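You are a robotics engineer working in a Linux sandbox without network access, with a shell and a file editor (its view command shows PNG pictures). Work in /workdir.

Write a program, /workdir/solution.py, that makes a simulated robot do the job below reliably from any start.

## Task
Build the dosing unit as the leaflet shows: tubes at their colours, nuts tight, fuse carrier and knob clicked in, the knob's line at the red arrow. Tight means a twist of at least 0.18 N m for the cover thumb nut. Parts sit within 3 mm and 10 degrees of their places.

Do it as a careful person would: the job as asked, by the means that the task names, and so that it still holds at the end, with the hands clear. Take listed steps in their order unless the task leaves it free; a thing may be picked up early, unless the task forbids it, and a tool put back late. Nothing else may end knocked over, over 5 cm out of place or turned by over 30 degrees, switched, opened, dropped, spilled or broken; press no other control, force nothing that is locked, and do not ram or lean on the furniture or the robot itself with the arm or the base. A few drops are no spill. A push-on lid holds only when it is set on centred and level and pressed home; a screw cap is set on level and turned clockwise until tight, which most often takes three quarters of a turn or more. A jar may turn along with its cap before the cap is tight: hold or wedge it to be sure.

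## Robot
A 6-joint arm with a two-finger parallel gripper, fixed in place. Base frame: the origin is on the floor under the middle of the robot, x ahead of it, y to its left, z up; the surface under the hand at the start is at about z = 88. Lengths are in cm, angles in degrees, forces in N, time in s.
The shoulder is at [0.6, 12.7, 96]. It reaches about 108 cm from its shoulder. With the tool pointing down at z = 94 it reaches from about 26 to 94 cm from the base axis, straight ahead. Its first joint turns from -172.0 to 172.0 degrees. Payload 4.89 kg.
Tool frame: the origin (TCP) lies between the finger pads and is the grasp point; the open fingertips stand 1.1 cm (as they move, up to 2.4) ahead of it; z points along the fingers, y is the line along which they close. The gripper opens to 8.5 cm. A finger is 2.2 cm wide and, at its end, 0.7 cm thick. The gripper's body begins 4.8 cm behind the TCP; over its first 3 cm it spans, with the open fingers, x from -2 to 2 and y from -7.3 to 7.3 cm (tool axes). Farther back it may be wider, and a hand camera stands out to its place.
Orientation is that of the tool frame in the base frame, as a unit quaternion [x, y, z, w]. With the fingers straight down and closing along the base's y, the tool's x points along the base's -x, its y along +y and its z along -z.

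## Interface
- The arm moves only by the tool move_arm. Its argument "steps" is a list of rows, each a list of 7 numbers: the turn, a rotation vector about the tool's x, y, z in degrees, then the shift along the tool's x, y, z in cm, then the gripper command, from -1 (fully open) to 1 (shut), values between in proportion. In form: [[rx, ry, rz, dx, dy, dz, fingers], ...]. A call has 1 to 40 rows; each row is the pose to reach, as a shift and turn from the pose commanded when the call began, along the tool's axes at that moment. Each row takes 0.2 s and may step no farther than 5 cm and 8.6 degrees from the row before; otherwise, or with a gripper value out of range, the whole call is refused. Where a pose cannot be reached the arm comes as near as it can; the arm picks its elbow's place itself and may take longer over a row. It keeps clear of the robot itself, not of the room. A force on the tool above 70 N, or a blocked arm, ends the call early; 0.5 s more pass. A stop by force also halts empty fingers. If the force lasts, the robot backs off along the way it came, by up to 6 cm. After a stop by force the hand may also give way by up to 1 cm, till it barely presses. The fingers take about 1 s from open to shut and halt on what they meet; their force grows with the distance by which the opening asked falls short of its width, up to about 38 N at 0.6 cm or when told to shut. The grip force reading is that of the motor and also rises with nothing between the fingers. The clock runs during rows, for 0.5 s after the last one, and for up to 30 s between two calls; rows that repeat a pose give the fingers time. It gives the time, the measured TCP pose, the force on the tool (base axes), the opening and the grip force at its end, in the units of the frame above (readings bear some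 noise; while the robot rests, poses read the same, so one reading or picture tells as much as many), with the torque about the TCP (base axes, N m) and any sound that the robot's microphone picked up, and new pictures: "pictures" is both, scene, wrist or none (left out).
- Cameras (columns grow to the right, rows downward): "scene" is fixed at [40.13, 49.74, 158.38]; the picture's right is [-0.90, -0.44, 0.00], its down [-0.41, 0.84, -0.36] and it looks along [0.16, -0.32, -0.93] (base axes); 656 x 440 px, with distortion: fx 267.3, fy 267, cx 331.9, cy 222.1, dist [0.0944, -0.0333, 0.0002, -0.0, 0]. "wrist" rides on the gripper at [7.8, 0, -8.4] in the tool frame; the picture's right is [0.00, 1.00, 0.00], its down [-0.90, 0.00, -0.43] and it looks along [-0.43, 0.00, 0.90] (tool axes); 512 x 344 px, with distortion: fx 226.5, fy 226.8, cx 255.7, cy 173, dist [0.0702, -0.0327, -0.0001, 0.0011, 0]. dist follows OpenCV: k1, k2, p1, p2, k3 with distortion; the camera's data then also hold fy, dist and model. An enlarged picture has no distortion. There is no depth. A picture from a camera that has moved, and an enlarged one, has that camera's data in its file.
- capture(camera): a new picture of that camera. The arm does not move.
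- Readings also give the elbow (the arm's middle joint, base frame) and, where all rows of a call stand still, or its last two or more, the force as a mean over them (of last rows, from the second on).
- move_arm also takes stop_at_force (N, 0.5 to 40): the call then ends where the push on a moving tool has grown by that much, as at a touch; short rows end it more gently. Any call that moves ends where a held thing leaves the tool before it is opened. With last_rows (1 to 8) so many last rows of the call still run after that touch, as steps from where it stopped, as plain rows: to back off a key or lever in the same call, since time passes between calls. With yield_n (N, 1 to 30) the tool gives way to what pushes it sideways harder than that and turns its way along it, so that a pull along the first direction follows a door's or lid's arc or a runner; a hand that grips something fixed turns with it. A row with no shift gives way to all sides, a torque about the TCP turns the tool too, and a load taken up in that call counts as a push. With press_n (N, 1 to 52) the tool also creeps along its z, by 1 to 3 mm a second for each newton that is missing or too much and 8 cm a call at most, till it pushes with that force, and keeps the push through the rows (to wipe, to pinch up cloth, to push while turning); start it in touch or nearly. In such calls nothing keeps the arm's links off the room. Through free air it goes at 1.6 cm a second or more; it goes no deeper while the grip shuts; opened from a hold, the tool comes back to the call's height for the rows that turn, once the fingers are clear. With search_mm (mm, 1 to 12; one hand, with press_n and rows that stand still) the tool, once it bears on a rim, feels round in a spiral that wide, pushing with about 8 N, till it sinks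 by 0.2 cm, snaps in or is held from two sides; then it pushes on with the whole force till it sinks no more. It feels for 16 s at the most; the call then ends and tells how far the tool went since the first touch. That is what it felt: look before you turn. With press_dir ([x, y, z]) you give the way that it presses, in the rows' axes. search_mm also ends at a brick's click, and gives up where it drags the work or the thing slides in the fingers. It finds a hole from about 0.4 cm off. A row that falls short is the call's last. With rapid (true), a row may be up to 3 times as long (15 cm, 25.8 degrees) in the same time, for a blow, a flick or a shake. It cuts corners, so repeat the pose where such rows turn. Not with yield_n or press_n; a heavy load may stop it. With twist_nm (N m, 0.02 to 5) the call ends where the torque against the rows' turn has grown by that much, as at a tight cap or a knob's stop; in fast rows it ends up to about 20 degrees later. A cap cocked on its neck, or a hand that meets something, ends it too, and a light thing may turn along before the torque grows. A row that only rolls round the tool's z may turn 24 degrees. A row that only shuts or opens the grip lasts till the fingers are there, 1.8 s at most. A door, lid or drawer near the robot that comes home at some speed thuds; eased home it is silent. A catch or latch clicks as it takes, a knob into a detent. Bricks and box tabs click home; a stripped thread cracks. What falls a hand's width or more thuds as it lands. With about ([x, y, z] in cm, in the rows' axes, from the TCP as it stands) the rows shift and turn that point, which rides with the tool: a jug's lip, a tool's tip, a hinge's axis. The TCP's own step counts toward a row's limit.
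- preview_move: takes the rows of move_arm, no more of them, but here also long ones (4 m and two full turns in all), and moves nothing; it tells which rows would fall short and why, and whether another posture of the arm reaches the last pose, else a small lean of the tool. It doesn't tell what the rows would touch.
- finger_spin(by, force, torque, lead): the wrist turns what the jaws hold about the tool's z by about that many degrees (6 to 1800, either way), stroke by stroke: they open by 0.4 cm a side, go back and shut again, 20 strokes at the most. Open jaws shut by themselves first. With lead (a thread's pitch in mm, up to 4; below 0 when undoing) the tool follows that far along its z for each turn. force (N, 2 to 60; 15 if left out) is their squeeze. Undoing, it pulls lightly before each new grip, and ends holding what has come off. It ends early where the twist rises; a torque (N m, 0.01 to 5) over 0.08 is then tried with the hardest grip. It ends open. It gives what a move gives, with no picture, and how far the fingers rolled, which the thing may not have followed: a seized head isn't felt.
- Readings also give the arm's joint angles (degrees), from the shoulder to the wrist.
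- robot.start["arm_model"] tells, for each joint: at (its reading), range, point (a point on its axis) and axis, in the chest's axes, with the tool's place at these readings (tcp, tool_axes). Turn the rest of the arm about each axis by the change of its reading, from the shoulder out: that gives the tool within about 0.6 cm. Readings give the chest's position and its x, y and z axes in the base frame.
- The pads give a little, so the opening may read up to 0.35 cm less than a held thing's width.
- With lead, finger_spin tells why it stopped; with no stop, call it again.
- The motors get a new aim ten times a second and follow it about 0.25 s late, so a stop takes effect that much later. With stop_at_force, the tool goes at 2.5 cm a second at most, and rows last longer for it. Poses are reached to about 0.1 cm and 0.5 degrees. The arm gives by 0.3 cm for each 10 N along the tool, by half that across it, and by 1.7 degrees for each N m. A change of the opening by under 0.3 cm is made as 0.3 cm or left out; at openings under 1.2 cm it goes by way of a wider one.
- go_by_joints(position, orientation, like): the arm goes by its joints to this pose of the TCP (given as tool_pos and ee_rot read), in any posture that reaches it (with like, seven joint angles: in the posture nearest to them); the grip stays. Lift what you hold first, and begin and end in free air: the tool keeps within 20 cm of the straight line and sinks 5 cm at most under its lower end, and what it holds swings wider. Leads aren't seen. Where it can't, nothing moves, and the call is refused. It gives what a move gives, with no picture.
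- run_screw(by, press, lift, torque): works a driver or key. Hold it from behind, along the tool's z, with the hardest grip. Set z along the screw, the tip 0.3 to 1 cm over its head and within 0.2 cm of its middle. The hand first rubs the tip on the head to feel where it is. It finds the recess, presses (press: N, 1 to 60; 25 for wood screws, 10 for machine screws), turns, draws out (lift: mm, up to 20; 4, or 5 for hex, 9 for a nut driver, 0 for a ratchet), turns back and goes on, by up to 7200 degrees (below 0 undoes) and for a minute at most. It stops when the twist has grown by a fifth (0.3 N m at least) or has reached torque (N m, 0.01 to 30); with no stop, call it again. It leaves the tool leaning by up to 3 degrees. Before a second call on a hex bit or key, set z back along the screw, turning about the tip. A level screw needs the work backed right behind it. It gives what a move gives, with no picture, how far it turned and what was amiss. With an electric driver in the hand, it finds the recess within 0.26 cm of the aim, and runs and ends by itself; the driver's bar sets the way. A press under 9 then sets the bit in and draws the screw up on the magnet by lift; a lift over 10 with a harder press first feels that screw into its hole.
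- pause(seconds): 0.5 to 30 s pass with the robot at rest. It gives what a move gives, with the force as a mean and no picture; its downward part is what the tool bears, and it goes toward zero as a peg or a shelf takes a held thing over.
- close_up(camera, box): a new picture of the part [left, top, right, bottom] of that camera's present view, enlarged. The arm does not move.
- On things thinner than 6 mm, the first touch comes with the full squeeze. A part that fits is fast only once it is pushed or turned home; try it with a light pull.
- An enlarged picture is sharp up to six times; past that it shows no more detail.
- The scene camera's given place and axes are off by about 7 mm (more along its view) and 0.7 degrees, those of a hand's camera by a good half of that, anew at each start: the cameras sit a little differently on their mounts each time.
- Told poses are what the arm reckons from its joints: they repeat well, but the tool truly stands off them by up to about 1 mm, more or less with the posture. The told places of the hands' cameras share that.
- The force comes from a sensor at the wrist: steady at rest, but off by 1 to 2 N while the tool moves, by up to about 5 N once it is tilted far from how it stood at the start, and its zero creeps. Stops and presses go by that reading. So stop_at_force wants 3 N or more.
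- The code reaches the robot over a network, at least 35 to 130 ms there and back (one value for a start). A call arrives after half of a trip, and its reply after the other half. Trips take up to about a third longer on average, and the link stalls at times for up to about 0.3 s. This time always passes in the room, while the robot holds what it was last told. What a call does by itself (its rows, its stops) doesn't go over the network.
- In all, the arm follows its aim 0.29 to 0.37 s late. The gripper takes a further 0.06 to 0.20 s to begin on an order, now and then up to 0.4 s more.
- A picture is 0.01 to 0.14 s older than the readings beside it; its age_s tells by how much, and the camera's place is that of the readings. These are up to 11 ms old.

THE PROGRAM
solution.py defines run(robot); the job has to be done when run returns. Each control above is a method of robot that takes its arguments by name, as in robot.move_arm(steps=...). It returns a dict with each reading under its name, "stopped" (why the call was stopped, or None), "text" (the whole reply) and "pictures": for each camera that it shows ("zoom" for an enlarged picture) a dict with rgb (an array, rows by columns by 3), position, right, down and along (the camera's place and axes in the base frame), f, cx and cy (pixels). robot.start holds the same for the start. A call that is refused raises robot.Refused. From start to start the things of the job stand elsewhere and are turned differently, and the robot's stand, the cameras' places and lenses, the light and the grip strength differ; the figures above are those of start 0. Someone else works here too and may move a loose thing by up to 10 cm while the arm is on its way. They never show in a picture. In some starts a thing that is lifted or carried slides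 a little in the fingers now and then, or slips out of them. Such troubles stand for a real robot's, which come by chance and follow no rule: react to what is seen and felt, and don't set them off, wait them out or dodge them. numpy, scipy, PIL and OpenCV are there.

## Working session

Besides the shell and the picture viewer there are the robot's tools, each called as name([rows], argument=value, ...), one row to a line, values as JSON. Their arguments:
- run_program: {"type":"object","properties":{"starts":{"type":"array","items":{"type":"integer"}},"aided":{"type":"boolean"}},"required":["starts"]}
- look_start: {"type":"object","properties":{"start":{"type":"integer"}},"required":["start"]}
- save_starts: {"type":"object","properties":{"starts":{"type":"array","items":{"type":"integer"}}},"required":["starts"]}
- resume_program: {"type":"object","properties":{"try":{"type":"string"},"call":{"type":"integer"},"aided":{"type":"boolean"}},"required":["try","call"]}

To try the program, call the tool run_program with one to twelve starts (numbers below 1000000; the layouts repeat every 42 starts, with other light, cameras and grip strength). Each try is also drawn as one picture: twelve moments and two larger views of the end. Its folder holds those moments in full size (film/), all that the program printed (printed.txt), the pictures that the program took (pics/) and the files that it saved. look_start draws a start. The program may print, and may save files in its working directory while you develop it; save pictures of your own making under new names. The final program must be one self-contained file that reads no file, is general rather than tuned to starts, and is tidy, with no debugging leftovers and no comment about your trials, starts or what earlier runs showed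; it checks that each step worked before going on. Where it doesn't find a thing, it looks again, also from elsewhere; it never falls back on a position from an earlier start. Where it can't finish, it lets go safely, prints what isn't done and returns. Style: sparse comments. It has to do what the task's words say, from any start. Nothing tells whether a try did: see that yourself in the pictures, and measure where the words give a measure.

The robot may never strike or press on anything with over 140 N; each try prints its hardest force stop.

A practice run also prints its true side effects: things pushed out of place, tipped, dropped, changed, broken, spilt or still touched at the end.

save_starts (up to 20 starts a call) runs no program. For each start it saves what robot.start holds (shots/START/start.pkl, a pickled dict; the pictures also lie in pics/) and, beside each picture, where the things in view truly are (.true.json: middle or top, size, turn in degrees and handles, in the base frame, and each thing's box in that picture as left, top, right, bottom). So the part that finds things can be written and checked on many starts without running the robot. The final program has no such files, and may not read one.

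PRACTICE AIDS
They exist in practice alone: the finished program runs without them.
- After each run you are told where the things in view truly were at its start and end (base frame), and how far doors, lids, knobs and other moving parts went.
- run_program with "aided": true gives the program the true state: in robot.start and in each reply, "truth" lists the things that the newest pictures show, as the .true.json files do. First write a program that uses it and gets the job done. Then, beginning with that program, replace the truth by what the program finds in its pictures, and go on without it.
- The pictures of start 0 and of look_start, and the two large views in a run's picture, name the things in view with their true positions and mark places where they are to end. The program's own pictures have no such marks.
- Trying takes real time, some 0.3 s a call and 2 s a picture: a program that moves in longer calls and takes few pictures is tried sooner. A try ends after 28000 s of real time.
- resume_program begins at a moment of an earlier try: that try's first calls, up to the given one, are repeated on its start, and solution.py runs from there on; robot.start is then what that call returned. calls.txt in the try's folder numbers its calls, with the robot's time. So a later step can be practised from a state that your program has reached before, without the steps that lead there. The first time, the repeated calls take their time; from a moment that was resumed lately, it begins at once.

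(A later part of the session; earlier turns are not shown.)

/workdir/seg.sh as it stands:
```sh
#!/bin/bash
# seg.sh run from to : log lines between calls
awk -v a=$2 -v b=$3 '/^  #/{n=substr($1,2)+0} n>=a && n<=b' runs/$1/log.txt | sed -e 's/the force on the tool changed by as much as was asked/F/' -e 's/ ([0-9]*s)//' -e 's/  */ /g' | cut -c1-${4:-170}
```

```bash
cd /workdir && cat src/a_geom.py src/b_models.py
```

```text
"""Builds the dosing unit: rotors, rollers, tubes, covers, nuts, knob and fuse carrier.

Edge models of the unit and its parts are fitted to the wrist camera's pictures: to find a part, to see how it lies
in the fingers, and to check it on its seat. Lengths are in cm, angles in degrees, and poses are 4x4 matrices.
"""
import collections
import contextlib
import functools
import itertools

import cv2
import numpy as np
from scipy import ndimage, sparse
from scipy.optimize import linprog
from scipy.spatial.transform import Rotation

# ---------------------------------------------------------------- geometry


def shift(x=0.0, y=0.0, z=0.0):
    T = np.eye(4)
    T[:3, 3] = x, y, z
    return T


def turn(axis, degrees):
    T = np.eye(4)
    i, j = {'x': (1, 2), 'y': (2, 0), 'z': (0, 1)}[axis]
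    T[i, i] = T[j, j] = np.cos(np.radians(degrees))
    T[j, i] = np.sin(np.radians(degrees))
    T[i, j] = -T[j, i]
    return T


def from_vector(v):
    T = shift(*v[:3])
    T[:3, :3] = Rotation.from_rotvec(v[3:], degrees=True).as_matrix()
    return T


def to_vector(T):
    return np.r_[T[:3, 3], Rotation.from_matrix(T[:3, :3]).as_rotvec(degrees=True)]


def inv(T):
    return np.linalg.inv(T)


def apply(T, points):
    return np.asarray(points, float) @ T[:3, :3].T + T[:3, 3]


def apply_each(poses, points):
    return points @ np.swapaxes(poses[..., :3, :3], -1, -2) + poses[..., None, :3, 3]


def norm(v):
    return np.linalg.norm(v, axis=-1)


def unit(v):
    return v / (norm(v)[..., None] + 1e-12)


def wrap(degrees, period=360):
    return (degrees + period / 2) % period - period / 2


def heading(v):
    return np.degrees(np.arctan2(v[1], v[0]))


def tilt(T):
    return np.degrees(np.arccos(np.clip(T[..., 2, 2], -1, 1)))


def apart(a, b):
    """The distance and the angle between two poses."""
    return norm(to_vector(inv(a) @ b).reshape(2, 3))


def within(a, b, distance, angle):
    return np.all(apart(a, b) < (distance, angle))


def grid(*axes):
    return np.stack(np.meshgrid(*axes, indexing='ij'), -1).reshape(-1, len(axes))


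def span(reach, step):
    return np.arange(-round(reach / step), round(reach / step) + 1) * step


# ---------------------------------------------------------------- solids and their edges


def segment(a, b, step):
    """Edge samples are rows of a point and its tangent."""
    a, b = np.array(a, float), np.array(b, float)
    n = max(1, round(norm(b - a) / step))
    t = (np.arange(n)[:, None] + 0.5) / n
    return np.c_[a + t * (b - a), np.tile(unit(b - a), (n, 1))]


def arc(x, y, z, r, step, half_angle=np.pi):
    n = max(10, round(2 * half_angle * r / step))
    a = ((np.arange(n) + 0.5) / n * 2 - 1) * half_angle
    return np.c_[x + r * np.cos(a), y + r * np.sin(a), z + 0 * a, -np.sin(a), np.cos(a), 0 * a]


def loop(corners, z, step):
    corners = np.c_[corners, np.full(len(corners), z)]
    return np.vstack([segment(a, b, step) for a, b in zip(corners, np.roll(corners, -1, 0))])


def bend(y, z, r, front, step):
    legs = [segment((front, y + s * r, z), (0, y + s * r, z), step) for s in (-1, 1)]
    return np.vstack(legs + [arc(0, y, z, r, step, np.pi / 2)])


def flanks(path, r, eye):
    """The two outlines of a round bar along a path."""
    side = r * unit(np.cross(path[:, 3:], eye - path[:, :3]))
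    return np.vstack([np.c_[path[:, :3] + s * side, s * path[:, 3:]] for s in (-1, 1)])


class Box:
    def __init__(self, x, y, z, fillet=0.0, drawn=True):
        self.lo, self.hi = np.sort(np.array([x, y, z], float)).T
        self.fillet, self.drawn = fillet, drawn

    def holds(self, points):
        return np.ones(points.shape[:-1], bool)

    def contains(self, points):
        return ((points > self.lo) & (points < self.hi)).all(-1) & self.holds(points)

    def cloud(self, step):
        points = grid(*(np.linspace(a + 0.03, b - 0.03, int((b - a) / step) + 2) for a, b in zip(self.lo, self.hi)))
        return points[self.holds(points)]

    def edges(self, eye, step):
        ends, out = np.array([self.lo + self.fillet, self.hi - self.fillet]), []
        for k, i, j in itertools.product(range(3), (0, 1), (0, 1)):
            a, b = (ends[np.roll([e, i, j], k), range(3)] for e in (0, 1))
            outward = np.roll([0, 2 * i - 1, 2 * j - 1], k)
            normal = unit(outward)
            if np.sum(outward * (eye - a) > 0) == 1:
                normal = unit(np.cross(b - a, eye - a))
                normal *= np.sign(normal @ outward)
            out.append(segment(a + self.fillet * normal, b + self.fillet * normal, step))
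        return np.vstack(out)


class Cylinder(Box):
    def __init__(self, r, z, at=(0, 0), bore=0.0, drawn=True):
        super().__init__((at[0] - r, at[0] + r), (at[1] - r, at[1] + r), z, drawn=drawn)
        self.at, self.r, self.bore = np.array(at, float), r, bore

    def holds(self, points):
        d = norm(points[..., :2] - self.at)
        return (d < self.r - 0.02) & (d > self.bore + 0.02)

    def edges(self, eye, step):
        low, high = self.lo[2], self.hi[2]
        out = [arc(*self.at, z, self.r, step) for z in (low, high)]
        out.append(flanks(segment((*self.at, low), (*self.at, high), step), self.r, eye))
        if self.bore:
            out += [arc(*self.at, z, self.bore, step / 2) for z in (low, high)]
        return np.vstack(out)


class Wall(Box):
    """A U-shaped wall, open towards -x."""

    def __init__(self, y, radii, front, z):
        super().__init__((front, radii[1]), (y - radii[1], y + radii[1]), z)
        self.y, self.radii = y, radii

    def holds(self, points):
        d = np.hypot(np.maximum(points[..., 0], 0), points[..., 1] - self.y)
        return (d > self.radii[0] + 0.01) & (d < self.radii[1] - 0.01)

    def edges(self, eye, step):
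        return np.vstack([bend(self.y, z, r, self.lo[0], step) for r in self.radii for z in (self.lo[2], self.hi[2])])


class Mark:
    """A flat outline."""
    drawn = True

    def __init__(self, corners, z):
        self.corners, self.z = np.array(corners, float), z

    def edges(self, eye, step):
        return loop(self.corners, self.z, step / 2)


def rectangle(x, y, dx, dy):
    return [(x - dx, y - dy), (x + dx, y - dy), (x + dx, y + dy), (x - dx, y + dy)]


class Knurl(Cylinder):
    def __init__(self, r, root, teeth, z, bore=0.0, phase=0.0):
        super().__init__(r, z, bore=bore)
        a = np.radians(phase + (np.arange(teeth)[:, None] + [-0.37, -0.143, 0.143, 0.37]).ravel() * 360 / teeth)
        self.corners = np.tile([root, r, r, root], teeth)[:, None] * np.c_[np.cos(a), np.sin(a)]

    def edges(self, eye, step):
        low, high = self.lo[2], self.hi[2]
        if abs(eye[2] - (low + high) / 2) < 0.25 * norm(eye):
            return super().edges(eye, step)
        near = high if eye[2] > high else low
        out = [loop(self.corners, near, step), flanks(segment((0, 0, low), (0, 0, high), step), self.r, eye)]
        return np.vstack(out + [arc(0, 0, near, self.bore, step / 3)] * bool(self.bore))


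class Hose(Wall):
    def __init__(self, radius, r, front, z):
        super().__init__(0, (radius - r, radius + r), front, (z - r, z + r))
        self.radius, self.r, self.z = radius, r, z

    def holds(self, points):
        d = np.hypot(np.maximum(points[..., 0], 0), points[..., 1]) - self.radius
        return np.hypot(d, points[..., 2] - self.z) < self.r - 0.03

    def edges(self, eye, step):
        return flanks(bend(0, self.z, self.radius, self.lo[0], step), self.r, eye)


class Ring(Mark):
    def __init__(self, r, z, at=(0, 0)):
        self.r, self.z, self.at = r, z, at

    def edges(self, eye, step):
        return arc(*self.at, self.z, self.r, step / 2)


def bodies(solids):
    return [solid for solid in solids if isinstance(solid, Box)]


def cloud(solids, step):
    return np.vstack([solid.cloud(step) for solid in bodies(solids)])


def hidden(solids, points, eye):
    """Which points these solids hide from the eye."""
    solids, ray, out = bodies(solids), eye - points + 1e-9, np.zeros(len(points), bool)
    a, b = (np.array([[s.lo + 0.01 for s in solids], [s.hi - 0.01 for s in solids]])[:, :, None] - points) / ray
    near, far = np.maximum(np.minimum(a, b).max(2), 0), np.minimum(np.maximum(a, b).min(2), 1)
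    crossed = (far - near) * norm(ray) > [[1.8 * s.fillet] for s in solids]
    for k in np.flatnonzero(crossed.any(1)):
        hit = crossed[k]
        t = np.linspace(near[k, hit], far[k, hit], 16)[..., None]
        out[hit] |= solids[k].holds(points[hit] + t * ray[hit]).any(0)
    return out
# ---------------------------------------------------------------- the unit, its parts and the hand
# The unit's frame lies on its top at the middle shaft, with x towards the studs.

PUMPS = (11.8, 0.0, -11.8)
STUD, PIN, LABEL = 4.56, 1.8, -7.6
FUSE_AT, KNOB_AT = (-9.4, 5.9), (-9.4, -5.9)
MAT, TABLE = -4.8, -6.0


def pump(y):
    return [Mark(rectangle(LABEL, y, 0.8, 3.3), 0.024), Cylinder(0.89, (0, 0.06), (0, y)),
            Wall(y, (3.7, 4.2), -4.42, (0, 2.6)), Wall(y, (2.78, 3.7), -4.42, (0, 0.8)),
            Box((-6.24, -4.42), (y - 4.19, y + 4.19), (0, 0.8)), Box((-6.24, -5.98), (y - 4.19, y + 4.19), (0.8, 1.16)),
            Box((-0.4, 0.4), (y - 0.25, y + 0.25), (0.06, 1.96)), Cylinder(0.2, (2.1, 3.1), (0, y)),
            Cylinder(0.63, (0, 2.6), (STUD, y)), Cylinder(0.3, (2.6, 3.92), (STUD, y))]


CASE = Box((-11.38, 5.78), (-17.6, 17.6), (MAT, 0), drawn=False)
UNIT = [solid for y in PUMPS for solid in pump(y)] + [
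    Cylinder(1.05, (0, 1.15), FUSE_AT, bore=0.687), Cylinder(0.3, (0.2, 1.37), KNOB_AT),
    Mark([(-7.93, -5.9), (-7.33, -6.19), (-7.33, -5.61)], 0.024), CASE]
BARE_CASE = grid([-10.3, -9.3], [-15, -12, -9, -2, 0, 2, 9, 12, 15], [0])
LABEL_FACE = grid(LABEL + span(0.6, 0.3), span(3, 0.2), [0])

ROTOR = [Cylinder(0.83, (0, 2.0)), Mark(rectangle(0, 0, 0.434, 0.284), 2.0)] + [
    solid for s in (-1, 1) for solid in (Box((0.5 * s, 2.4 * s), (-0.6, 0.6), (0, 0.35), 0.06),
                                         Cylinder(0.25, (0.35, 1.78), (PIN * s, 0)))]
ROLLER = [Cylinder(0.9, (0.03, 1.67), bore=0.284)]
TUBE = [Hose(3.19, 0.44, -4.45, 0.44), Box((-5.84, -4.45), (-3.99, 3.99), (0, 1.65), 0.07)] + [
    Box((-7, -5.84), (2.8 * s, 3.6 * s), (0.05, 0.85), drawn=False) for s in (-1, 1)]
COVER = [Box((-3.995, 5.405), (-4.2, 4.2), (0, 0.3)), Box((-2.89, -1.71), (-1.5, 1.5), (0.2, 1.7), 0.15),
         Mark(rectangle(-2.3, 0, 0.42, 1.38), 0),
         *(Ring(r, z, (x, 0)) for r, x in ((0.257, 0), (0.364, STUD)) for z in (0, 0.3))]
NUT = [Knurl(1.323, 1.205, 18, (0.35, 1.4), bore=0.33), Cylinder(0.68, (0, 0.35)), Ring(0.35, 0)]
KNOB = [Knurl(1.25, 1.138, 14, (0, 1.8), phase=-3), Mark(rectangle(0.624, 0, 0.431, 0.097), 1.8)]
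FUSE = [Cylinder(0.645, (0, 1.2)), Cylinder(0.845, (1.2, 2.45))]

# What stands about the unit, as ranges of x and y and a top, for the hand to keep clear of.
BOARD = Box((-11.95, 19.05), (-40, 40), (TABLE, MAT))
SCALE = [((20.4, 37), (-29.3, -8.8), -5.5), ((19.6, 22), (-25.3, -23), -2), ((21, 37), (-27, -11), -0.5),
         ((22.5, 37), (-26, -12), 5)]
PRINTER = [((17.3, 36), (-58, -40.5), -5.3), ((9.4, 19), (-53.5, -45), -2.6), ((16.5, 19), (-57, -52), 1.5),
           ((18.4, 35), (-55.5, -42.7), 4.3), ((24, 28), (-52, -46), 6.6)]
LEAFLET = [((x, x + 0.5), (-5, 39), TABLE + 2.2 * (x - 20.8)) for x in np.arange(21.1, 38, 0.5)]
STORES = [((32, 38), (-38.5, -32.5), 0), ((-4, 33), (-80, -61), 4), ((22.5, 45), (43.5, 55), 4),
          ((26, 45), (55, 80), 15), ((1, 26), (54.5, 80), 3), ((-15, 1), (55, 80), -3), ((38, 45), (-80, 80), 40)]
EQUIPMENT = [Box(x, y, (TABLE, top)) for x, y, top in SCALE + PRINTER + LEAFLET + STORES]
SHELF = Box((10.2, 99), (-99, 99), (45.5, 99))


class Hold:
    """Where the pads can bear on a part of this width: along the z of any of `frames`, over `length`."""

    def __init__(self, start, top, width, yaws, tips=(0,), frame=np.eye(4)):
        middle = frame @ shift(*start[:2], (start[2] + top) / 2)
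        self.frames = np.array([middle @ turn('z', yaw) @ turn('x', tip) for yaw in yaws for tip in tips])
        self.length, self.width = top - start[2], width


class Kind:
    """A sort of part.

    It is fitted with the first of its `holds`; the others serve to get it out of an awkward place. `looks` are the
    turns at which it looks different, and `side` those when it lies on its side.
    """

    def __init__(self, name, count, solids, colour, holds, looks, side=()):
        self.name, self.count, self.solids, self.colour = name, count, solids, colour
        self.holds, self.looks, self.side = holds, looks, side
        self.dense, self.sparse = cloud(solids, 0.14), cloud(solids, 0.5)
        self.height, self.size = self.dense[:, 2].max() + 0.03, norm(self.dense[:, :2]).max() + 0.02
        self.middle = np.array([0.7, 0, 0.3]) if solids is COVER else holds[0].frames[0, :3, 3]
        self.flat, self.grey, self.zoom = self.size > 4, colour[2][1] < 0.3, min(self.size + 1.8, 7.5)
        self.plain, self.radius = self.grey and not self.flat, norm(self.sparse - self.middle).max()
        centre = shift(*(solids[0].lo + solids[0].hi) / 2)
        self.tooth_turns = [turn('z', 360 * k / 14) for k in range(1, 14) if solids is KNOB]
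        self.twins = [np.eye(4), *self.tooth_turns, *(centre @ turn(axis, 180) @ inv(centre) for axis in 'xyz')]
        self.upright, self.inverted = self.resting(np.eye(4)), self.resting(turn('x', 180))
        self.lying = self.resting(turn('y', -90) @ turn('z', 90))

    def resting(self, turned):
        """The pose at this turn that has the part's middle over the origin and its lowest point level with it."""
        pose = turned @ shift(*-self.middle)
        return shift(z=0.03 - apply(pose, self.dense)[:, 2].min()) @ pose


def end_hold(height):
    return Hold((0, 0, height / 2 - 0.4), height / 2 + 0.4, height, (0, 90, 180, 270), (90, -90))


def round_holds(low, height, width, yaws):
    return [Hold((0, 0, low), height, width, yaws), end_hold(height)]


# Colours are a hue with its tolerance, then ranges of saturation and of brightness against the unit's case.
TUBE_COLOURS = {'blue': (219, 14, (0.45, 1), (0.2, 2)), 'pink': (339, 12, (0.2, 0.6), (0.3, 2)),
                'yellow': (48, 10, (0.55, 1), (0.3, 2))}
RED = (1, 10, (0.55, 1), (0.1, 2))
ORANGE = (23, 9, (0.55, 1), (0.1, 2))
TEAL = (184, 14, (0.45, 1), (0.1, 2))
CLEAR = (190, 55, (0.035, 0.21), (0.3, 2))
BLACK = (0, 180, (0, 0.2), (0, 0.45))
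STEEL = (0, 180, (0, 0.14), (0.35, 2))

AROUND, FINELY = range(0, 360, 15), np.arange(84) * 360 / 84
TUBE_HOLDS = [Hold((-5.145, 0, 0.75), 1.65, 1.4, (-90, 90)), Hold((-5.145, 0, 0.1), 1.2, 7.98, (0, 180)),
              *(Hold((-2.4, y, 0.3), 0.6, 0.85, (0, 180)) for y in (-3.19, 3.19))]
ROTOR_HOLDS = [Hold((0, 0, 0.7), 2, 1.6, (0, 180)), Hold((0, 0, 0.7), 1.8, 4.1, (-90, 90)),
               Hold((0, 0, 0), 0.35, 4.8, (-90, 90)), end_hold(2),
               *(Hold((x, 0, 0.8), 1.8, 0.5, (0, 180)) for x in (-2.2, 2.2)),
               *(Hold((x, 0, -0.4), 0.6, 0.35, (0, 180), frame=shift(z=0.175) @ turn('x', side))
                 for x, side in grid((-2.35, 2.35), (-90, 90)))]
COVER_HOLDS = [Hold((-2.3, 0, 0.7), 1.7, 1.2, (-90, 90)), Hold((-2.3, 0, 0.7), 1.7, 3, (0, 180)),
               Hold((-2.6, 0, 0), 0.3, 8.4, (0, 180))]
ROLLER_HOLDS = round_holds(0.8, 1.67, 1.78, AROUND)
NUT_HOLDS = round_holds(0.4, 1.4, 2.5, range(0, 360, 20))
KNOB_HOLDS = round_holds(0.5, 1.8, 2.4, AROUND)
FUSE_HOLDS = round_holds(1.5, 2.45, 1.7, AROUND) + [Hold((0, 0, 0), 0.7, 1.3, AROUND)]
KINDS = {kind.name: kind for kind in (
    *(Kind(name + ' tube', 1, TUBE, colour, TUBE_HOLDS, FINELY) for name, colour in TUBE_COLOURS.items()),
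    Kind('rotor', 3, ROTOR, ORANGE, ROTOR_HOLDS, range(0, 180, 9)),
    Kind('knob', 1, KNOB, TEAL, KNOB_HOLDS, FINELY),
    Kind('fuse', 1, FUSE, RED, FUSE_HOLDS, [0], range(0, 360, 12)),
    Kind('cover', 3, COVER, CLEAR, COVER_HOLDS, FINELY),
    Kind('nut', 3, NUT, BLACK, NUT_HOLDS, range(-8, 9, 4)),
    Kind('roller', 6, ROLLER, STEEL, ROLLER_HOLDS, [0], range(-84, 90, 12)))}


def fingertip(width):
    """How far the fingertips stand ahead of the TCP at this opening."""
    return np.sqrt(5.749 ** 2 - (width / 2 - 0.56) ** 2) - 3.33


def hand(width):
    h, t = width / 2, fingertip(width)
    sides = [(Box((-1.14, 1.14), (s * (h - 0.03), s * (h + 0.8)), (t - 3.8, t + 0.02)),
              Box((-0.75, 0.75), (s * h, s * (h + 1.7)), (t - 5, t - 0.35)),
              Box((-1.5, 1.5), (s * (h + 0.1), s * (h + 2.3)), (t - 7, t - 3.8)),
              Box((-2, 2), (s * h * 0.6, s * 7.3), (-9, t - 5.6))) for s in (-1, 1)]
    return [*sides[0], *sides[1], Box((-3.8, 3.8), (-3.8, 3.8), (-14, -7.2))]


@functools.lru_cache
def fingers(width):
    """Points of the pads, with their rounded corners, and of the linkage behind them."""
    h, t = width / 2, fingertip(width)
    pad = [Box((-x, x), (h, h + y), (t - 3, t - z)) for x, y, z in ((1.14, 0.68, 0.1), (0.7, 1.3, 0.55))]
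    linkage = [(h + 1.4, t - 3), (h + 2.6, t - 4.4), (h + 3.2, t - 4.8), (6.3 + h / 6, -6.5 - h / 2)]
    profile = np.vstack([np.linspace(a, b, n) for a, b, n in zip(linkage, linkage[1:], (4, 2, 9))])
    half = np.vstack([cloud(pad, 0.6), grid(span(0.9, 0.45), [h, h + 0.3, h + 0.6], [t])]
                     + [np.c_[x * np.where(profile[:, 1] > t - 4, 0.75, 1.45), profile] for x in span(1, 0.5)])
    return np.vstack([half, half * (1, -1, 1)])


LENS = (7.7, 0, -8.5)
BODY = cloud([Cylinder(4.2, (-22, -7.5)), Box((-1.5, 1.5), (-2, 2), (-7, -1.8)),
              Box((4, 9.2), (-1.6, 1.6), (-12, -7)), Box((-6.3, -4), (-2, 2), (-14, -9))], 1.8)
```

```bash
cd /workdir && cat src/c_vision.py src/d_arm.py
```

```text
# ---------------------------------------------------------------- fitting models to pictures


def sample(image, uv, mode=cv2.INTER_LINEAR):
    return cv2.remap(image, np.float32(uv), None, mode)


class View:
    """An undistorted picture with its camera and the (solids, pose) pairs that block its sight."""

    def __init__(self, picture, origin=np.eye(4), mount=np.eye(4), blockers=()):
        axes = Rotation.from_matrix(np.array([picture[k] for k in ('right', 'down', 'along')]).T)
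        told = from_vector(np.r_[picture['position'], axes.as_rotvec(degrees=True)])
        self.camera, self.blockers = inv(origin) @ told @ mount, list(blockers)
        self.rgb, self.f, self.centre = picture['rgb'], picture['f'], np.array([picture['cx'], picture['cy']])
        self.size = np.array(self.rgb.shape[1::-1])
        self.smooth = cv2.GaussianBlur(np.float32(self.rgb), (0, 0), 1.0)
        self.gx, self.gy = cv2.Sobel(self.smooth, -1, 1, 0) / 8, cv2.Sobel(self.smooth, -1, 0, 1) / 8
        self.light = cv2.GaussianBlur(self.smooth.mean(2), (0, 0), 3) + 40

    @property
    def eye(self):
        return self.camera[:3, 3]

    def project(self, points):
        p = apply(inv(self.camera), points)
        return p[..., :2] / np.maximum(p[..., 2:], 1e-3) * self.f + self.centre

    def scale(self, point):
        """Pixels per cm at this point."""
        return self.f / norm(point - self.eye)

    def on_plane(self, pixel, z):
        ray = self.camera[:3, :3] @ np.r_[(pixel - self.centre) / self.f, 1]
        return self.eye + ray * (z - self.eye[2]) / min(ray[2], -1e-3)

    def colours(self, points):
        return sample(self.smooth, self.project(points)[None])

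    def sees(self, points):
        uv = self.project(points)
        seen = ((uv > 4) & (uv < self.size - 5)).all(1)
        for solids, pose in self.blockers:
            seen[seen] = ~hidden(solids, apply(inv(pose), points[seen]), apply(inv(pose), self.eye))
        return seen

    def outline(self, solids, pose, spacing=5):
        """The model's edges that face the camera, in its own frame."""
        eye = apply(inv(pose), self.eye)
        edges = np.vstack([s.edges(eye, spacing / self.scale(pose[:3, 3])) for s in solids if s.drawn])
        return edges[~hidden(solids, edges[:, :3], eye)]

    def normals(self, edges, pose):
        uv = self.project(apply(pose, edges[:, :3]))
        along = unit(self.project(apply(pose, edges[:, :3] + 0.01 * edges[:, 3:])) - uv)
        return uv, np.c_[-along[:, 1], along[:, 0]]

    def offsets(self, uv, normal, reach):
        """Distance in pixels to the likeliest edge along each normal, and that edge's strength."""
        steps, along = span(reach + 1, 0.5), np.c_[normal[:, 1], -normal[:, 0]]
        line = uv[:, None] + steps[:, None] * normal[:, None]
        gx, gy = (sum(sample(g, line + k * along[:, None], cv2.INTER_CUBIC) for k in (-1.5, 0, 1.5)) / 3
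                  for g in (self.gx, self.gy))
        across, askew = (norm(gx * d[:, None, :1] + gy * d[:, None, 1:]) for d in (normal, along))
        strength = ((across - 1.5 * askew) / (sample(self.light, line) + 1e-3))[:, 1:-1]
        before, middle, after = across[:, :-2], across[:, 1:-1], across[:, 2:]
        strength[(middle <= before) | (middle < after) | (strength < 0.012)] = 0
        best = np.arange(len(uv)), np.argmax(np.sqrt(strength) * np.exp(-0.85 * (steps[1:-1] / reach) ** 2), 1)
        a, b, c = before[best], middle[best], after[best]
        return steps[best[1] + 1] + np.clip(0.25 * (a - c) / (a - 2 * b + c - 1e-9), -0.5, 0.5), strength[best]

    def measure(self, solids, pose, reach):
        """Edge offsets, their weights, and their derivatives by the model's and the camera's pose."""
        edges = self.outline(solids, pose)
        edges = edges[self.sees(apply(pose, edges[:, :3]))]
        if not len(edges):
            return np.zeros(0), np.zeros(0), np.zeros((0, 12))
        uv, normal = self.normals(edges, pose)
        offset, strength = self.offsets(uv, normal, reach)
        relative = inv(self.camera) @ pose
        p = apply(relative, edges[:, :3])
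        by_point = self.f / p[:, 2:] * np.c_[normal, -(normal * p[:, :2]).sum(1) / p[:, 2]]
        by_model = by_point @ relative[:3, :3]
        slope = np.c_[by_model, np.radians(np.cross(edges[:, :3], by_model)),
                      -by_point, -np.radians(np.cross(p, by_point))]
        return offset, strength, slope

    def support(self, solids, pose):
        """The share of the model's edges in sight that the picture bears out."""
        tolerance = 0.6 + 0.02 * self.scale(pose[:3, 3])
        offset, strength, _ = self.measure(solids, pose, 2 * tolerance)
        return np.sum((strength > 0) & (np.abs(offset) < tolerance)) / (len(offset) + 2)


def weights(offset, strength, reach):
    return np.minimum(strength / 0.06, 1) / (1 + (4 * offset / reach) ** 2) ** 2


def fit(solids, pose, view, spread, reach=0.3, frame=None):
    """Refines a pose that is good to `reach`; `spread` is how far it may shift and turn in `frame`."""
    frame = pose if frame is None else frame
    inside, moved, prior = inv(frame) @ pose, np.zeros(6), np.diag(np.array(spread, float) ** -2)
    carry = np.array([to_vector(inv(inside) @ from_vector(1e-4 * e) @ inside) / 1e-4 for e in np.eye(6)]).T
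    for share in (1, 0.8, 0.6, 0.4, 0.25, 0.15, 0, 0):
        pixels = max(2.5, share * reach * view.scale(pose[:3, 3]))
        offset, strength, slope = view.measure(solids, pose, pixels)
        J = slope[:, :6] @ carry
        weighted = J.T * weights(offset, strength, pixels) * (2.5 / pixels) ** 2
        moved += np.linalg.solve(prior + weighted @ J, weighted @ offset - prior @ moved)
        pose = frame @ from_vector(moved) @ inside
    return pose


def fit_mount(pose, views):
    """The unit's pose and the wrist camera's error of mounting, from views at several tilts."""
    H, g = np.diag(np.array([2, 2, 2, 0.001, 0.001, 2, 1, 1, 1, 1, 1, 1]) ** -2.0), np.zeros(12)
    jitter = np.diag(np.array([0.03, 0.03, 0.03, 0.1, 0.1, 0.1]) ** -2.0)
    for view in views:
        for _, seen in scan(UNIT, [pose @ shift(z=z) for z in span(0.8, 0.4)], view, 1.5)[:1]:
            seen = fit(UNIT, seen, view, [0.5, 0.5, 0.5, 1, 1, 1], 0.4)
            offset, strength, slope = view.measure(UNIT, seen, 2.5)
            own = slope.T * weights(offset, strength, 2.5) * 10 @ slope
            own -= own[:, 6:] @ np.linalg.solve(own[6:, 6:] + jitter, own[6:])
            H, g = H + own, g + own[:, :6] @ to_vector(inv(pose) @ seen)
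    step = np.linalg.solve(H, g)
    return pose @ from_vector(step[:6]), from_vector(step[6:])


def edge_field(image, blur):
    """Edge directions as doubled-angle vectors, about 1 long on any clear edge."""
    image = cv2.GaussianBlur(image, (0, 0), blur)
    gx, gy = cv2.Sobel(image, -1, 1, 0) / 8, cv2.Sobel(image, -1, 0, 1) / 8
    xx, yy, xy = (gx * gx).sum(2), (gy * gy).sum(2), (gx * gy).sum(2)
    size, faint = np.sqrt(xx + yy) + 1e-6, 0.05 * (image.mean(2) + 40) / np.hypot(1.3, blur)
    return np.float32(np.dstack([xx - yy, 2 * xy]) / (size * (size + faint))[..., None])


def doubled(normals):
    return np.c_[normals[:, 0] ** 2 - normals[:, 1] ** 2, 2 * normals[:, 0] * normals[:, 1]]


def scan(solids, poses, view, reach, step=0.15, axes=np.eye(3)[:2]):
    """These poses, each at its best shift along the axes, with their scores, best first."""
    field = edge_field(view.smooth, 0.5 * step * view.scale(poses[0][:3, 3]))
    shifts, found = grid(*[span(reach, step)] * len(axes)) @ axes, []
    for pose in poses:
        edges = view.outline(solids, pose, max(3, 0.35 * view.scale(pose[:3, 3])))
        count = len(edges)
        edges = edges[view.sees(apply(pose, edges[:, :3]))]
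        if len(edges) > 8:
            values = sample(field, view.project(apply(pose, edges[:, :3]) + shifts[:, None]))
            score = (values * doubled(view.normals(edges, pose)[1])).sum((1, 2)) / (max(len(edges), count / 2) + 5)
            found.append((score.max(), shift(*shifts[score.argmax()]) @ pose))
    return sorted(found, key=lambda f: -f[0])


def scan_all_turns(kind, view, point, level):
    """Scored poses of a part that lies anyhow about a point and that nothing under `level` hides, best first."""
    cell, half, reach = max(kind.radius / 20, 0.12), 32, 12
    ray = point - view.eye
    right = unit(np.cross(view.camera[:3, 1], ray))
    axes = dict(right=right, down=np.cross(unit(ray), right), along=unit(ray))
    steps = span((half + reach) * cell, cell / 3)
    plane = point + grid(steps, steps) @ [axes['down'], right]
    patch = View(dict(axes, position=view.eye, f=norm(ray) / cell, cx=0, cy=0,
                      rgb=sample(view.smooth, view.project(plane).reshape(len(steps), -1, 2))))
    no_lower = view.eye + (plane - view.eye) * np.clip((level - view.eye[2]) / (plane[:, 2:] - view.eye[2]), 0.5, 1)
    seen = ndimage.minimum_filter(view.sees(no_lower).reshape(len(steps), -1), 9)
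    field = (edge_field(patch.smooth, 1.7) * seen[..., None])[::3, ::3]
    windows = np.lib.stride_tricks.sliding_window_view(field, (2 * reach + 1,) * 2, (0, 1))
    shifted = windows.reshape(-1, (2 * reach + 1) ** 2)
    # Rolls about the line of sight and changes of distance are complex factors on the outline.
    factors, found = np.outer(np.exp(1j * np.radians(range(0, 360, 6))), [0.93, 1, 1.07, 1.15]).reshape(-1, 1), []
    for pitch in (pitch for pitch in range(6, 180, 12) if abs(pitch - 90) > 20 or not kind.flat):
        for yaw in kind.looks[::int(len(kind.looks) / 32 / np.sin(np.radians(pitch))) + 1]:
            model = turn('y', pitch) @ turn('z', yaw) @ shift(*-kind.middle)
            pose = patch.camera @ shift(z=norm(ray)) @ model
            uv, normal = (v @ [1, 1j] for v in patch.normals(patch.outline(kind.solids, pose, 1.5), pose))
            at, values = (factors * uv).ravel(), (factors / abs(factors) * normal) ** 2 / (len(uv) + 15)
            row, column = (np.int32(np.clip(np.round(v) + half, 0, 2 * half)) for v in (at.imag, at.real))
            index = 2 * (row * (2 * half + 1) + column)[:, None] + [0, 1]
            entries = np.float32(values.view(float)).ravel(), index.ravel(), np.arange(len(factors) + 1) * 2 * len(uv)
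            scores = sparse.csr_matrix(entries, (len(factors), len(shifted))) @ shifted
            k, i, j = np.unravel_index(scores.argmax(), (len(factors), *windows.shape[3:]))
            place = shift(*np.array([(j - reach) * cell, (i - reach) * cell, norm(ray)]) / abs(factors[k]))
            found.append((scores.max(), patch.camera @ place @ turn('z', np.angle(factors[k, 0], True)) @ model))
    return sorted(found, key=lambda f: -f[0])


def peaks(score, least, spacing):
    found = np.argwhere((score > least) & (score == ndimage.maximum_filter(score, spacing)))
    return found[np.argsort(-score[tuple(found.T)])]


def spot_outlines(view, outlines, z, least, cell=0.15):
    """Places on a level plane where one of these flat outlines shows."""
    axis = span(36, cell)
    plane = (grid(axis, axis, [z]) + [*view.eye[:2], 0]).reshape(len(axis), -1, 3)
    uv = view.project(plane)
    inside = ndimage.minimum_filter(((uv > 0) & (uv < view.size - 1)).all(2), 7)
    window = ndimage.find_objects(np.uint8(inside))[0]
    field, best = edge_field(sample(view.smooth, uv[window]), 1.0) * inside[window][..., None], 0
    for edges in outlines:
        cells = np.int32(np.round(edges[:, :2] / cell))
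        half = np.abs(cells).max()
        kernel = np.zeros((2 * half + 1, 2 * half + 1, 2), np.float32)
        np.add.at(kernel, tuple(cells.T + half), doubled(edges[:, 3:5] * [1, -1]) / len(edges))
        best = np.maximum(best, sum(cv2.filter2D(field[..., k], -1, kernel[..., k], borderType=cv2.BORDER_CONSTANT)
                                    for k in (0, 1)))
    return [plane[window][i, j] for i, j in peaks(best, least, 2 * half)[:25]]


def tinted(image, colour, sheen=0.0):
    """Which pixels of a white-balanced image have this colour, allowing for a sheen that pales it."""
    hue, saturation, value = cv2.split(cv2.cvtColor(image, cv2.COLOR_RGB2HSV))
    middle, tolerance, (s0, s1), (v0, v1) = colour
    shaded = (s0 * (1 - sheen) <= saturation) & (saturation <= s1) & (v0 <= value) & (value <= v1)
    return shaded & (np.abs(wrap(hue - middle)) <= tolerance)


def label_colours(labels):
    """The order of the tubes' colours that matches these labels best."""
    def match(names):
        return sum(tinted(label, TUBE_COLOURS[name]).sum() for label, name in zip(labels, names))

    return max(itertools.permutations(TUBE_COLOURS), key=match)


def spot_unit(view, height):
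    """Where the dark pump housings on their light case match the picture best."""
    cell = 0.5
    xs, ys = np.arange(-10.5, 5.1, cell), span(17, cell)
    plan = grid(xs, ys, [0.5])
    dark = np.any([solid.contains(plan) for solid in bodies(UNIT)], 0)
    template = cv2.GaussianBlur(np.float32(~dark).reshape(len(xs), -1), (0, 0), 1.2)
    axis = span(110, cell)
    floor, grey, found = grid(axis, axis, [1]), view.smooth.mean(2), []
    for yaw in range(-90, 91, 5):
        frame = shift(z=height) @ turn('z', yaw)
        image = sample(grey, view.project(apply(frame, floor)).reshape(len(axis), -1, 2))
        score = cv2.matchTemplate(cv2.GaussianBlur(image, (0, 0), 0.8), template, cv2.TM_CCOEFF_NORMED)
        score[cv2.matchTemplate(np.float32(image == 0), np.ones_like(template), cv2.TM_CCORR) > 0.2 * template.size] = 0
        i, j = np.unravel_index(score.argmax(), score.shape)
        found.append((score[i, j], frame @ shift(axis[i] - xs[0], axis[j] - ys[0])))
    return max(found, key=lambda f: f[0])
# ---------------------------------------------------------------- the arm

SHOULDER = (6.0, 0.0, 96.0)
OPEN, ROLL_LIMIT = 8.5, 168


def down(position, yaw, lean=0.0):
    """The tool pointing down, leaning towards `yaw`, which is where its camera looks."""
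    return shift(*position) @ turn('z', yaw) @ turn('y', 180 - lean)


def backed(pose, distance):
    """This pose drawn back as steeply upward as the fingers allow."""
    return shift(*distance * unit((0, 0, 1) - pose[2, 1] * pose[:3, 1])) @ pose


def posture(poses, shoulder):
    """For tool poses: the arm's spare reach, its last joint's angle, and the middles of its wrist joints."""
    x, z = poses[..., :3, 0], poses[..., :3, 2]
    wrist = poses[..., :3, 3] - 24.2 * z
    out = wrist - shoulder
    swing = np.arctan2(out[..., 1], out[..., 0]) - np.arcsin(13.33 / np.maximum(norm(out[..., :2]), 14))
    side = np.stack([-np.sin(swing), np.cos(swing), 0 * swing], -1)
    link = unit(np.cross(z, side))
    joints = np.stack([wrist, wrist - 10 * link, wrist - 10 * link - 13.33 * side], -2)
    roll = np.degrees(np.arctan2((np.cross(x, link) * z).sum(-1), -(link * x).sum(-1)))
    return 81.7 - norm(joints[..., 2, :] - shoulder), roll, joints


class Arm:
    """The robot, with all poses in the frame `origin`; `slack` leads from the tool's measured pose to its aim."""

    def __init__(self, robot):
        self.robot, self.reply, self.asked = robot, robot.start, OPEN
        self.origin, self.mount, self.slack, self.heard = np.eye(4), np.eye(4), np.eye(4), ''
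        self.lens = View(robot.capture(camera='wrist')['pictures']['wrist'])
        self.camera = inv(self.pose) @ self.lens.camera

    @property
    def pose(self):
        axes = Rotation.from_quat(self.reply['ee_rot']).as_rotvec(degrees=True)
        return inv(self.origin) @ from_vector(np.r_[self.reply['tool_pos'], axes])

    @property
    def shoulder(self):
        return apply(inv(self.origin), SHOULDER)

    @property
    def width(self):
        return self.reply['gripper_width']

    @property
    def yaw(self):
        return heading(self.pose[:, 1]) - 90

    @property
    def roll(self):
        return self.reply['joint angles'][-1]

    def send(self, steps, width=None, **options):
        """Runs steps of shift and turn; tells whether nothing stopped them."""
        self.asked = self.asked if width is None else width
        command = float(np.clip(1 - 2 * self.asked / OPEN, -1, 1))
        aim = self.pose @ self.slack @ from_vector(steps[-1])
        self.reply = self.robot.move_arm(steps=[[*np.roll(step, 3).tolist(), command] for step in steps], **options)
        self.heard += ' '.join(line for line in self.reply['text'].splitlines() if line.startswith('heard'))
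        arrived = not self.reply['stopped'] and within(self.pose, aim, 0.3, 2)
        self.slack = from_vector(0.8 * arrived * to_vector(inv(self.pose) @ aim))
        return not self.reply['stopped']

    def move(self, *goals, width=None, step=4.5, rest=0, **options):
        """Moves in straight lines through the goals; tells whether nothing stopped it."""
        path = [self.pose @ self.slack]
        for goal in goals or path[:]:
            v = to_vector(inv(path[-1]) @ goal)
            n = int(max(norm(v[:3]) / step, norm(v[3:]) / 8)) + 1
            path += [path[-1] @ from_vector(v * (k + 1) / n) for k in range(n)]
        now, later, back = path[1:35], path[35:], inv(path[0])
        if not self.send([to_vector(back @ pose) for pose in now + now[-1:] * rest], width, **options):
            return False
        if not within(self.pose, now[-1], 2.5, 5):
            return False
        return not later or self.move(*later, step=step, rest=rest, **options)

    def spin(self, degrees, width, step=23, lead=0.0, **options):
        """Sets the opening, then rolls about the tool's axis, advancing by `lead` each turn."""
        angles = np.linspace(0, degrees, int(abs(degrees) / step) + 2)
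        return self.send([[0, 0, lead * a / 360, 0, 0, a] for a in angles], width, **options)

    def twist(self):
        """The torque about the vertical, at rest."""
        self.reply = self.robot.pause(seconds=0.5)
        return self.reply['wrist_torque'][2]

    def look(self, point=None, radius=None, blockers=()):
        """A picture from the wrist, enlarged about a point if one is given."""
        size = self.lens.size
        box = 0, 0, *size
        if point is not None:
            self.lens.camera = self.pose @ self.camera @ self.mount
            depth = max(apply(inv(self.lens.camera), point)[2], 1)
            half = size * np.clip(radius * self.lens.f / depth / size[1], 1 / 12, 1 / 2)
            middle = np.clip(self.lens.project(point), half, size - half)
            box = *(middle - half), *(middle + half)
        picture = self.robot.close_up(camera='wrist', box=[float(v) for v in box])['pictures']['zoom']
        return View(picture, self.origin, self.mount, [(hand(self.width), self.pose), *blockers])

    def overview(self):
        height, width = self.robot.start['pictures']['scene']['rgb'].shape[:2]
        return View(self.robot.close_up(camera='scene', box=[0, 0, width, height])['pictures']['zoom'], self.origin)
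```

```bash
cd /workdir && cat src/e_bench.py; ./seg.sh 030_start380 105 160 200 | head -90
```

```text
# ---------------------------------------------------------------- finding the parts


class Part:
    def __init__(self, kind, pose, support=1.0):
        self.kind, self.pose, self.support = kind, pose, support
        self.at, self.model = apply(pose, kind.middle), (kind.solids, pose)
        self.astray, self.seen_along = False, np.zeros(3)

    @property
    def sure(self):
        return self.support > (0.79 if self.kind.name == 'roller' else 0.62)

    def covers(self, point, margin=0.5):
        return norm((apply(self.pose, self.kind.sparse) - point)[:, :2]).min() < margin

    def bears_out(self, other):
        """Whether this is the other part in the same pose, seen from another side."""
        mine, its = (apply(part.pose, [(0, 0, 0), (0, 0, self.kind.height)]) for part in (self, other))
        same = other.kind is self.kind and min(norm(mine - ends).max() for ends in (its, its[::-1])) < 0.35
        return same and self.seen_along @ other.seen_along < 0.9


def ground(points, margin=0.0):
    xy = points[..., :2]
    over = [((xy > box.lo[:2] - margin) & (xy < box.hi[:2] + margin)).all(-1) for box in (CASE, BOARD)]
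    return np.select(over, (0, MAT), TABLE)


def tippings(kind, pose):
    """How a flat part at this level pose may come to rest aslant, on an edge or on its own bumps."""
    points = apply(pose, kind.dense[::13])
    middle = points.mean(0)
    rows, poses = np.c_[(points - middle)[:, :2], np.ones(len(points))], []
    for margin, share in ((0, 0), (0, 0.5), (0.7, 0)):
        floor = ground(points, margin)
        weight = [*share * rows[floor == floor.min(), :2].mean(0), 1]
        a, b, rise = linprog(weight, -rows, points[:, 2] - floor, bounds=(None, None)).x
        slanted = from_vector(np.r_[middle + (0, 0, rise), np.degrees([b, -a, 0])]) @ shift(*-middle) @ pose
        if 0.02 < np.hypot(a, b) < 0.5 and not any(within(slanted, other, 0.1, 1) for other in poses):
            poses.append(slanted)
    return poses


def raised(kind, pose, eye):
    """This pose drawn towards the eye until it is no longer sunk in the ground."""
    points = apply(pose, kind.sparse)
    ray = eye - points.mean(0)
    return shift(*ray / ray[2] * max(*ground(points, -0.6) - points[:, 2], 0)) @ pose


def distinct(scored, count):
    poses = []
    for _, pose in scored:
        if len(poses) < count and not any(within(pose, other, 1, 30) for other in poses):
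            poses.append(pose)
    return poses


def rectangles(dx, dy, step):
    corners = np.c_[rectangle(0, 0, dx, dy), np.zeros(4)]
    return [loop(apply(turn('z', yaw), corners)[:, :2], 0, 0.2) for yaw in range(0, 180, step)]


class Finder:
    def __init__(self, white):
        self.white = white

    def tint(self, kind, view, point):
        """How much of the picture about this point has the kind's colour."""
        radius = (2.6 if kind.name == 'cover' else 0.55) * view.scale(point)
        ring = np.clip(view.project(point) + arc(0, 0, 0, radius, 1)[:, :2], 0, view.size - 1)
        return tinted(sample(view.smooth, ring[None]) / self.white, kind.colour, 0 if kind.grey else 0.35).mean()

    def spill(self, kind, view, point):
        """The same just beyond the outline of a part that is there."""
        ring = point + (kind.radius + 0.25) * unit(np.cross(point - view.eye, arc(0, 0, 0, 1, 0.15)[:, :3]))
        return tinted(view.colours(ring) / self.white, kind.colour).mean()

    def leads(self, kind, view, known, astray):
        """Pixels where a part of this kind may be, besides the known ones."""
        if not kind.grey:
            mask = np.uint8(tinted(view.smooth / self.white, kind.colour))
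            for part in known:
                hull = cv2.convexHull(np.int32(np.clip(view.project(apply(part.pose, kind.sparse)), -999, 999)))
                cv2.polylines(cv2.fillConvexPoly(mask, hull, 0), [hull], True, 0, int(0.6 * view.scale(part.at)) + 1)
            _, _, stats, middles = cv2.connectedComponentsWithStats(mask)
            return [middle for middle, area in zip(middles[1:], stats[1:, cv2.CC_STAT_AREA])
                    if area > (4 if kind.flat else 0.7) * view.scale(view.on_plane(middle, MAT)) ** 2]
        if kind.flat:
            shapes, rise, share = [(rectangles(4.7, 4.2, 4) + rectangles(4.5, 4, 4), 0.25)], 0.3, 0.6 if astray else 0.8
        else:
            shapes, rise, share = [([arc(0, 0, 0, kind.size, 0.1)], 0.25)], kind.height, 0.5
            shapes += [(rectangles(kind.size, kind.height / 2, 15), 0.36)] * astray
        points = [point for z in [MAT + rise] + [3] * astray for outlines, least in shapes
                  for point in spot_outlines(view, outlines, z, least) if self.tint(kind, view, point) > share]
        pixels = [view.project(point + (0, 0, kind.middle[2] - rise)) for point in points]
        return [pixel for k, pixel in enumerate(pixels) if all(norm(pixel - other) > 7 for other in pixels[:k])]

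    def examine(self, kind, view, lead, astray):
        """The part resting on a level top that best explains the picture about a lead."""
        pixel, found = view.project(lead), []
        rests = [(kind.upright, kind.looks), (kind.lying, kind.side)] + [(kind.inverted, kind.looks)] * astray
        for floor, (rest, yaws) in itertools.product([MAT, TABLE] + [0] * astray, rests):
            at = view.on_plane(pixel, floor + apply(rest, kind.middle)[2])
            if not len(yaws) or floor not in (ground(at, -1), ground(at, 1)):
                continue
            poses = [shift(*at[:2], floor) @ turn('z', yaw) @ rest for yaw in yaws]
            if kind.flat:
                found += self.fit_flat(kind, view, distinct(scan(kind.solids, poses, view, 1.5, 0.3), 4))
                continue
            for pose in distinct(scan(kind.solids, poses, view, 1.05), 2):
                pose = fit(kind.solids, pose, view, [0.3, 0.3, 0.02, 0.1, 0.1, 10], frame=pose @ inv(rest))
                if floor in (ground(apply(pose, kind.middle), margin) for margin in (-0.6, 0.6)):
                    found.append(pose)
        return self.likeliest(kind, view, found)

    def examine_anyhow(self, kind, view, lead, relief, guesses):
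        """The same for a part that may lie tilted, upside down or on other things."""
        poses = list(guesses)
        for level in (-np.inf, 5) if kind.flat else [lead[2]]:
            scored = scan_all_turns(kind, view, lead, level)
            poses += [raised(kind, pose, view.eye) for _, pose in scored[:24] if kind.name == 'rotor']
            for low, high in ((0, 25), (25, 120), (120, 180)):
                poses += distinct([found for found in scored if low <= tilt(found[1]) <= high], 3)
        for rest in (kind.upright, kind.inverted) if kind.flat and ground(lead, 3) == 0 else ():
            on_housing = shift(*view.on_plane(view.project(lead), 2.7))
            turned = [on_housing @ turn('z', yaw) @ rest for yaw in kind.looks]
            poses += distinct(scan(kind.solids, turned, view, 4, 0.2), 4)
        for reach in (0.8, 0.5, 0.25) if kind.flat else (0.3, 0.2):
            poses = [fit(kind.solids, pose, view, [0.5, 0.5, 0.5, 8, 8, 8], reach, pose @ shift(*kind.middle))
                     for pose in poses]
        if len(kind.looks) == 1:
            poses = [pose @ turn('z', heading(pose[2]) - 90) for pose in poses]
        clouds, share = apply_each(np.array(poses), kind.sparse), 0.6 if kind.flat else 0.5
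        return self.likeliest(kind, view, [pose for pose, points in zip(poses, clouds)
                                           if relief.bears(points) and view.sees(points).mean() > share])

    def likeliest(self, kind, view, poses):
        """A part that is sunk, upside down or seen side on shows fewer of its marks and has to fit better."""
        parts = [Part(kind, np.eye(4), 0)]
        for pose in (pose @ twin for pose in poses for twin in kind.twins):
            part, points = Part(kind, pose, view.support(kind.solids, pose)), apply(pose, kind.sparse)
            side_on = (kind.grey or kind.flat) and abs(unit(view.eye - part.at) @ pose[:3, 2]) < 0.25
            if side_on:
                part.support -= 0.11 * kind.size
            elif tilt(pose) > 120:
                part.support -= 0.04 if kind.flat or kind.name == 'nut' else 0.1
            if kind.name == 'rotor':
                part.support -= np.mean(points[:, 2] < ground(points, -0.6) - 0.4)
            buried = np.any([box.contains(points + (0, 0, 0.4)) for box in (CASE, *EQUIPMENT)], 0).mean()
            stands_out = kind.count > 1 or kind.flat or self.spill(kind, view, part.at) < 0.15
            if self.tint(kind, view, part.at) > 0.35 and stands_out and buried < 0.25:
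                parts.append(part)
        return max(parts, key=lambda part: part.support)

    @staticmethod
    def fit_flat(kind, view, level):
        poses = []
        for pose in level:
            for rest in [pose] + tippings(kind, pose):
                seen = view.on_plane(view.project(pose[:3, 3]), rest[2, 3])
                poses += [shift(*seen - rest[:3, 3]) @ rest @ turn('z', yaw) for yaw in (-3, 0, 3)]
        poses = distinct(scan(kind.solids, poses, view, 0.6, 0.2), 2) if poses else []
        for reach in (0.5, 0.25):
            poses = [fit(kind.solids, pose, view, [0.3, 0.3, 0.2, 2, 2, 3], reach) for pose in poses]
        return poses
 #105 t260 steps=3 stop_a=10 [13.68 1.81 2.1 ] y-162 l0 j151 F[0.2, -0.4, 0.9] M-0.01 w4.61 g0.0 
examine 106 rotor [13.7 1.8 -3.5] [13.67 1.76 -4.8 ] yaw17.3 tilt0.0 0.86
plan 1.0 w1.6 [13.67 1.76 -3.45] yaw-163 lean0 tip [-0. 0. 0.5] -> [0. 0. 0.06] yaw0.0 tilt0.0
 #107 t262 steps=4 stop_a=10 [13.68 1.81 2.09] y-163 l0 j152 F[-0.1, 0.0, 0.4] M0.0 w2.59 g0.0 
 #108 t265 steps=1 stop_a=8 [13.63 1.76 -1.95] y-163 l0 j152 F[0.8, 0.3, 0.6] M0.01 w2.59 g0.0 
 #109 t267 steps=3 [13.63 1.76 -1.93] y-163 l0 j152 F[0.6, 0.4, 0.8] M0.0 w1.57 g38.8 
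 #110 t268 steps=3 [13.67 1.76 2.09] y-163 l0 j152 F[0.1, 0.6, -0.1] M-0.01 w1.57 g38.7 
 #111 t274 steps=29 [21.54 21.7 7.97] y-0 l20 j3 F[0.8, 0.8, 1.0] M0.01 w1.57 g39.2 
 #112 t278 steps=3 stop_a=10 [21.52 21.69 2.04] y-0 l20 j3 F[-0.2, 0.0, 2.0] M0.01 w1.57 g38.5 
 #113 t280 steps=4 [21.52 21.7 2.27] y-0 l20 j3 F[1.6, 0.7, 1.1] M0.04 w3.04 g0.0 TEST left the tool
MISHAP 113 it left the fingers
 #114 t281 steps=3 [21.52 21.7 2.27] y-0 l20 j3 F[1.4, 0.6, 0.5] M0.03 w3.65 g0.1 
 #115 t283 steps=3 [21.5 21.7 6.24] y-0 l20 j3 F[0.1, -0.1, 0.1] M0.01 w3.65 g0.2 
 #116 t287 steps=13 [-7.03 0.04 15. ] y0 l0 j-17 F[0.7, 0.3, 0.2] M-0.02 w8.51 g0.0 
follow 117 [ 0. -0. -0. 0. 0. 0.] left [ 0. -0. -0. 0. 0. 0.]
 #118 t292 steps=11 [15.02 21.7 11.96] y0 l0 j3 F[0.2, -0.7, 0.5] M0.0 w8.51 g0.0 
glance 119 ['rotor']
 #120 t294 steps=6 [14.75 12. 12.01] y0 l0 j-4 F[0.2, 0.3, 0.4] M0.0 w8.51 g0.0 
glance 121 ['rotor']
 #122 t297 steps=9 [12.91 35.29 11.91] y0 l0 j13 F[0.8, 0.0, 0.2] M-0.01 w8.51 g0.0 
glance 123 ['rotor']
 #124 t300 steps=11 [-0.07 10.02 12.03] y0 l0 j-6 F[0.5, 0.2, 0.0] M-0.01 w8.51 g0.0 
glance 125 ['rotor']
 #126 t303 steps=9 [-4.28 32.07 11.96] y0 l0 j14 F[1.1, 0.3, 0.0] M0.0 w8.51 g0.0 
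glance 127 ['rotor']
 #128 t307 steps=16 [ 14.57 -14.09 11.92] y0 l0 j-22 F[0.1, 0.6, 0.1] M0.0 w8.51 g0.0 
glance 129 ['rotor']
 #130 t309 steps=7 [-0.09 -9.95 12.02] y0 l0 j-24 F[0.8, 0.2, 0.1] M0.01 w8.51 g0.1 
glance 131 ['rotor']
 #132 t313 steps=15 [-20.24 30.13 12.03] y0 l0 j16 F[0.3, 0.2, 0.3] M0.01 w8.51 g0.1 
glance 133 ['rotor']
 #134 t316 steps=11 [-20.31 0.02 12.06] y0 l0 j-23 F[0.5, 0.9, -0.3] M-0.02 w8.51 g0.0 
glance 135 ['rotor']
 #136 t320 steps=12 [ -4.44 -32.06 11.95] y0 l0 j-42 F[0.3, 0.5, -0.1] M0.0 w8.51 g0.1 
glance 137 ['rotor']
 #138 t322 steps=7 [ 9.29 -35.25 11.97] y0 l0 j-37 F[-0.3, 0.0, -0.1] M-0.02 w8.51 g0.1 
glance 139 ['rotor']
 #140 t325 steps=11 [-20.39 -29.92 12.06] y0 l0 j-52 F[0.4, 0.3, 0.2] M0.0 w8.51 g0.1 
glance 141 ['rotor']
 #142 t330 steps=19 [15.13 21.65 11.94] y90 l0 j-86 F[0.1, -0.6, 0.4] M0.0 w8.51 g0.1 
glance 143 ['rotor']
 #144 t332 steps=6 [ 7.13 19.66 11.99] y90 l0 j-88 F[1.0, 0.1, 0.3] M-0.01 w8.51 g0.1 
glance 145 ['rotor']
 #146 t334 steps=7 [ 0.12 9.97 11.97] y90 l0 j-97 F[0.0, 0.4, 0.4] M-0.02 w8.51 g0.1 
glance 147 ['rotor']
 #148 t338 steps=12 [ 7.16 43.6 12.11] y90 l0 j-70 F[0.8, 0.1, 0.3] M0.0 w8.51 g0.1 
glance 149 ['rotor']
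 #150 t342 steps=16 [ 7.05 -6.39 11.97] y90 l0 j-109 F[0.2, 0.7, -0.1] M-0.02 w8.51 g0.1 
glance 151 ['rotor']
 #152 t346 steps=16 [-11.83 39.69 12.02] y90 l0 j-68 F[0.6, -0.1, 0.5] M-0.01 w8.51 g0.1 
glance 153 ['rotor']
 #154 t351 steps=16 [ -0.07 -10.02 11.94] y90 l0 j-114 F[-0.3, -0.1, 0.4] M0.0 w8.51 g0.2 
glance 155 ['rotor']
 #156 t355 steps=12 [-28.03 7.88 12.03] y90 l0 j-105 F[0.7, 0.3, 0.5] M-0.02 w8.51 g0.0 
glance 157 ['rotor']
 #158 t358 steps=11 [-27.89 37.81 12.02] y90 l0 j-62 F[0.6, -1.0, 0.4] M-0.01 w8.51 g0.0 
glance 159 ['rotor']
 #160 t363 steps=23 [ 6.91 -30.27 11.85] y90 l0 j-125 F[0.3, -0.2, -0.2] M0.0 w8.51 g0.0 
glance 161 ['rotor']
```

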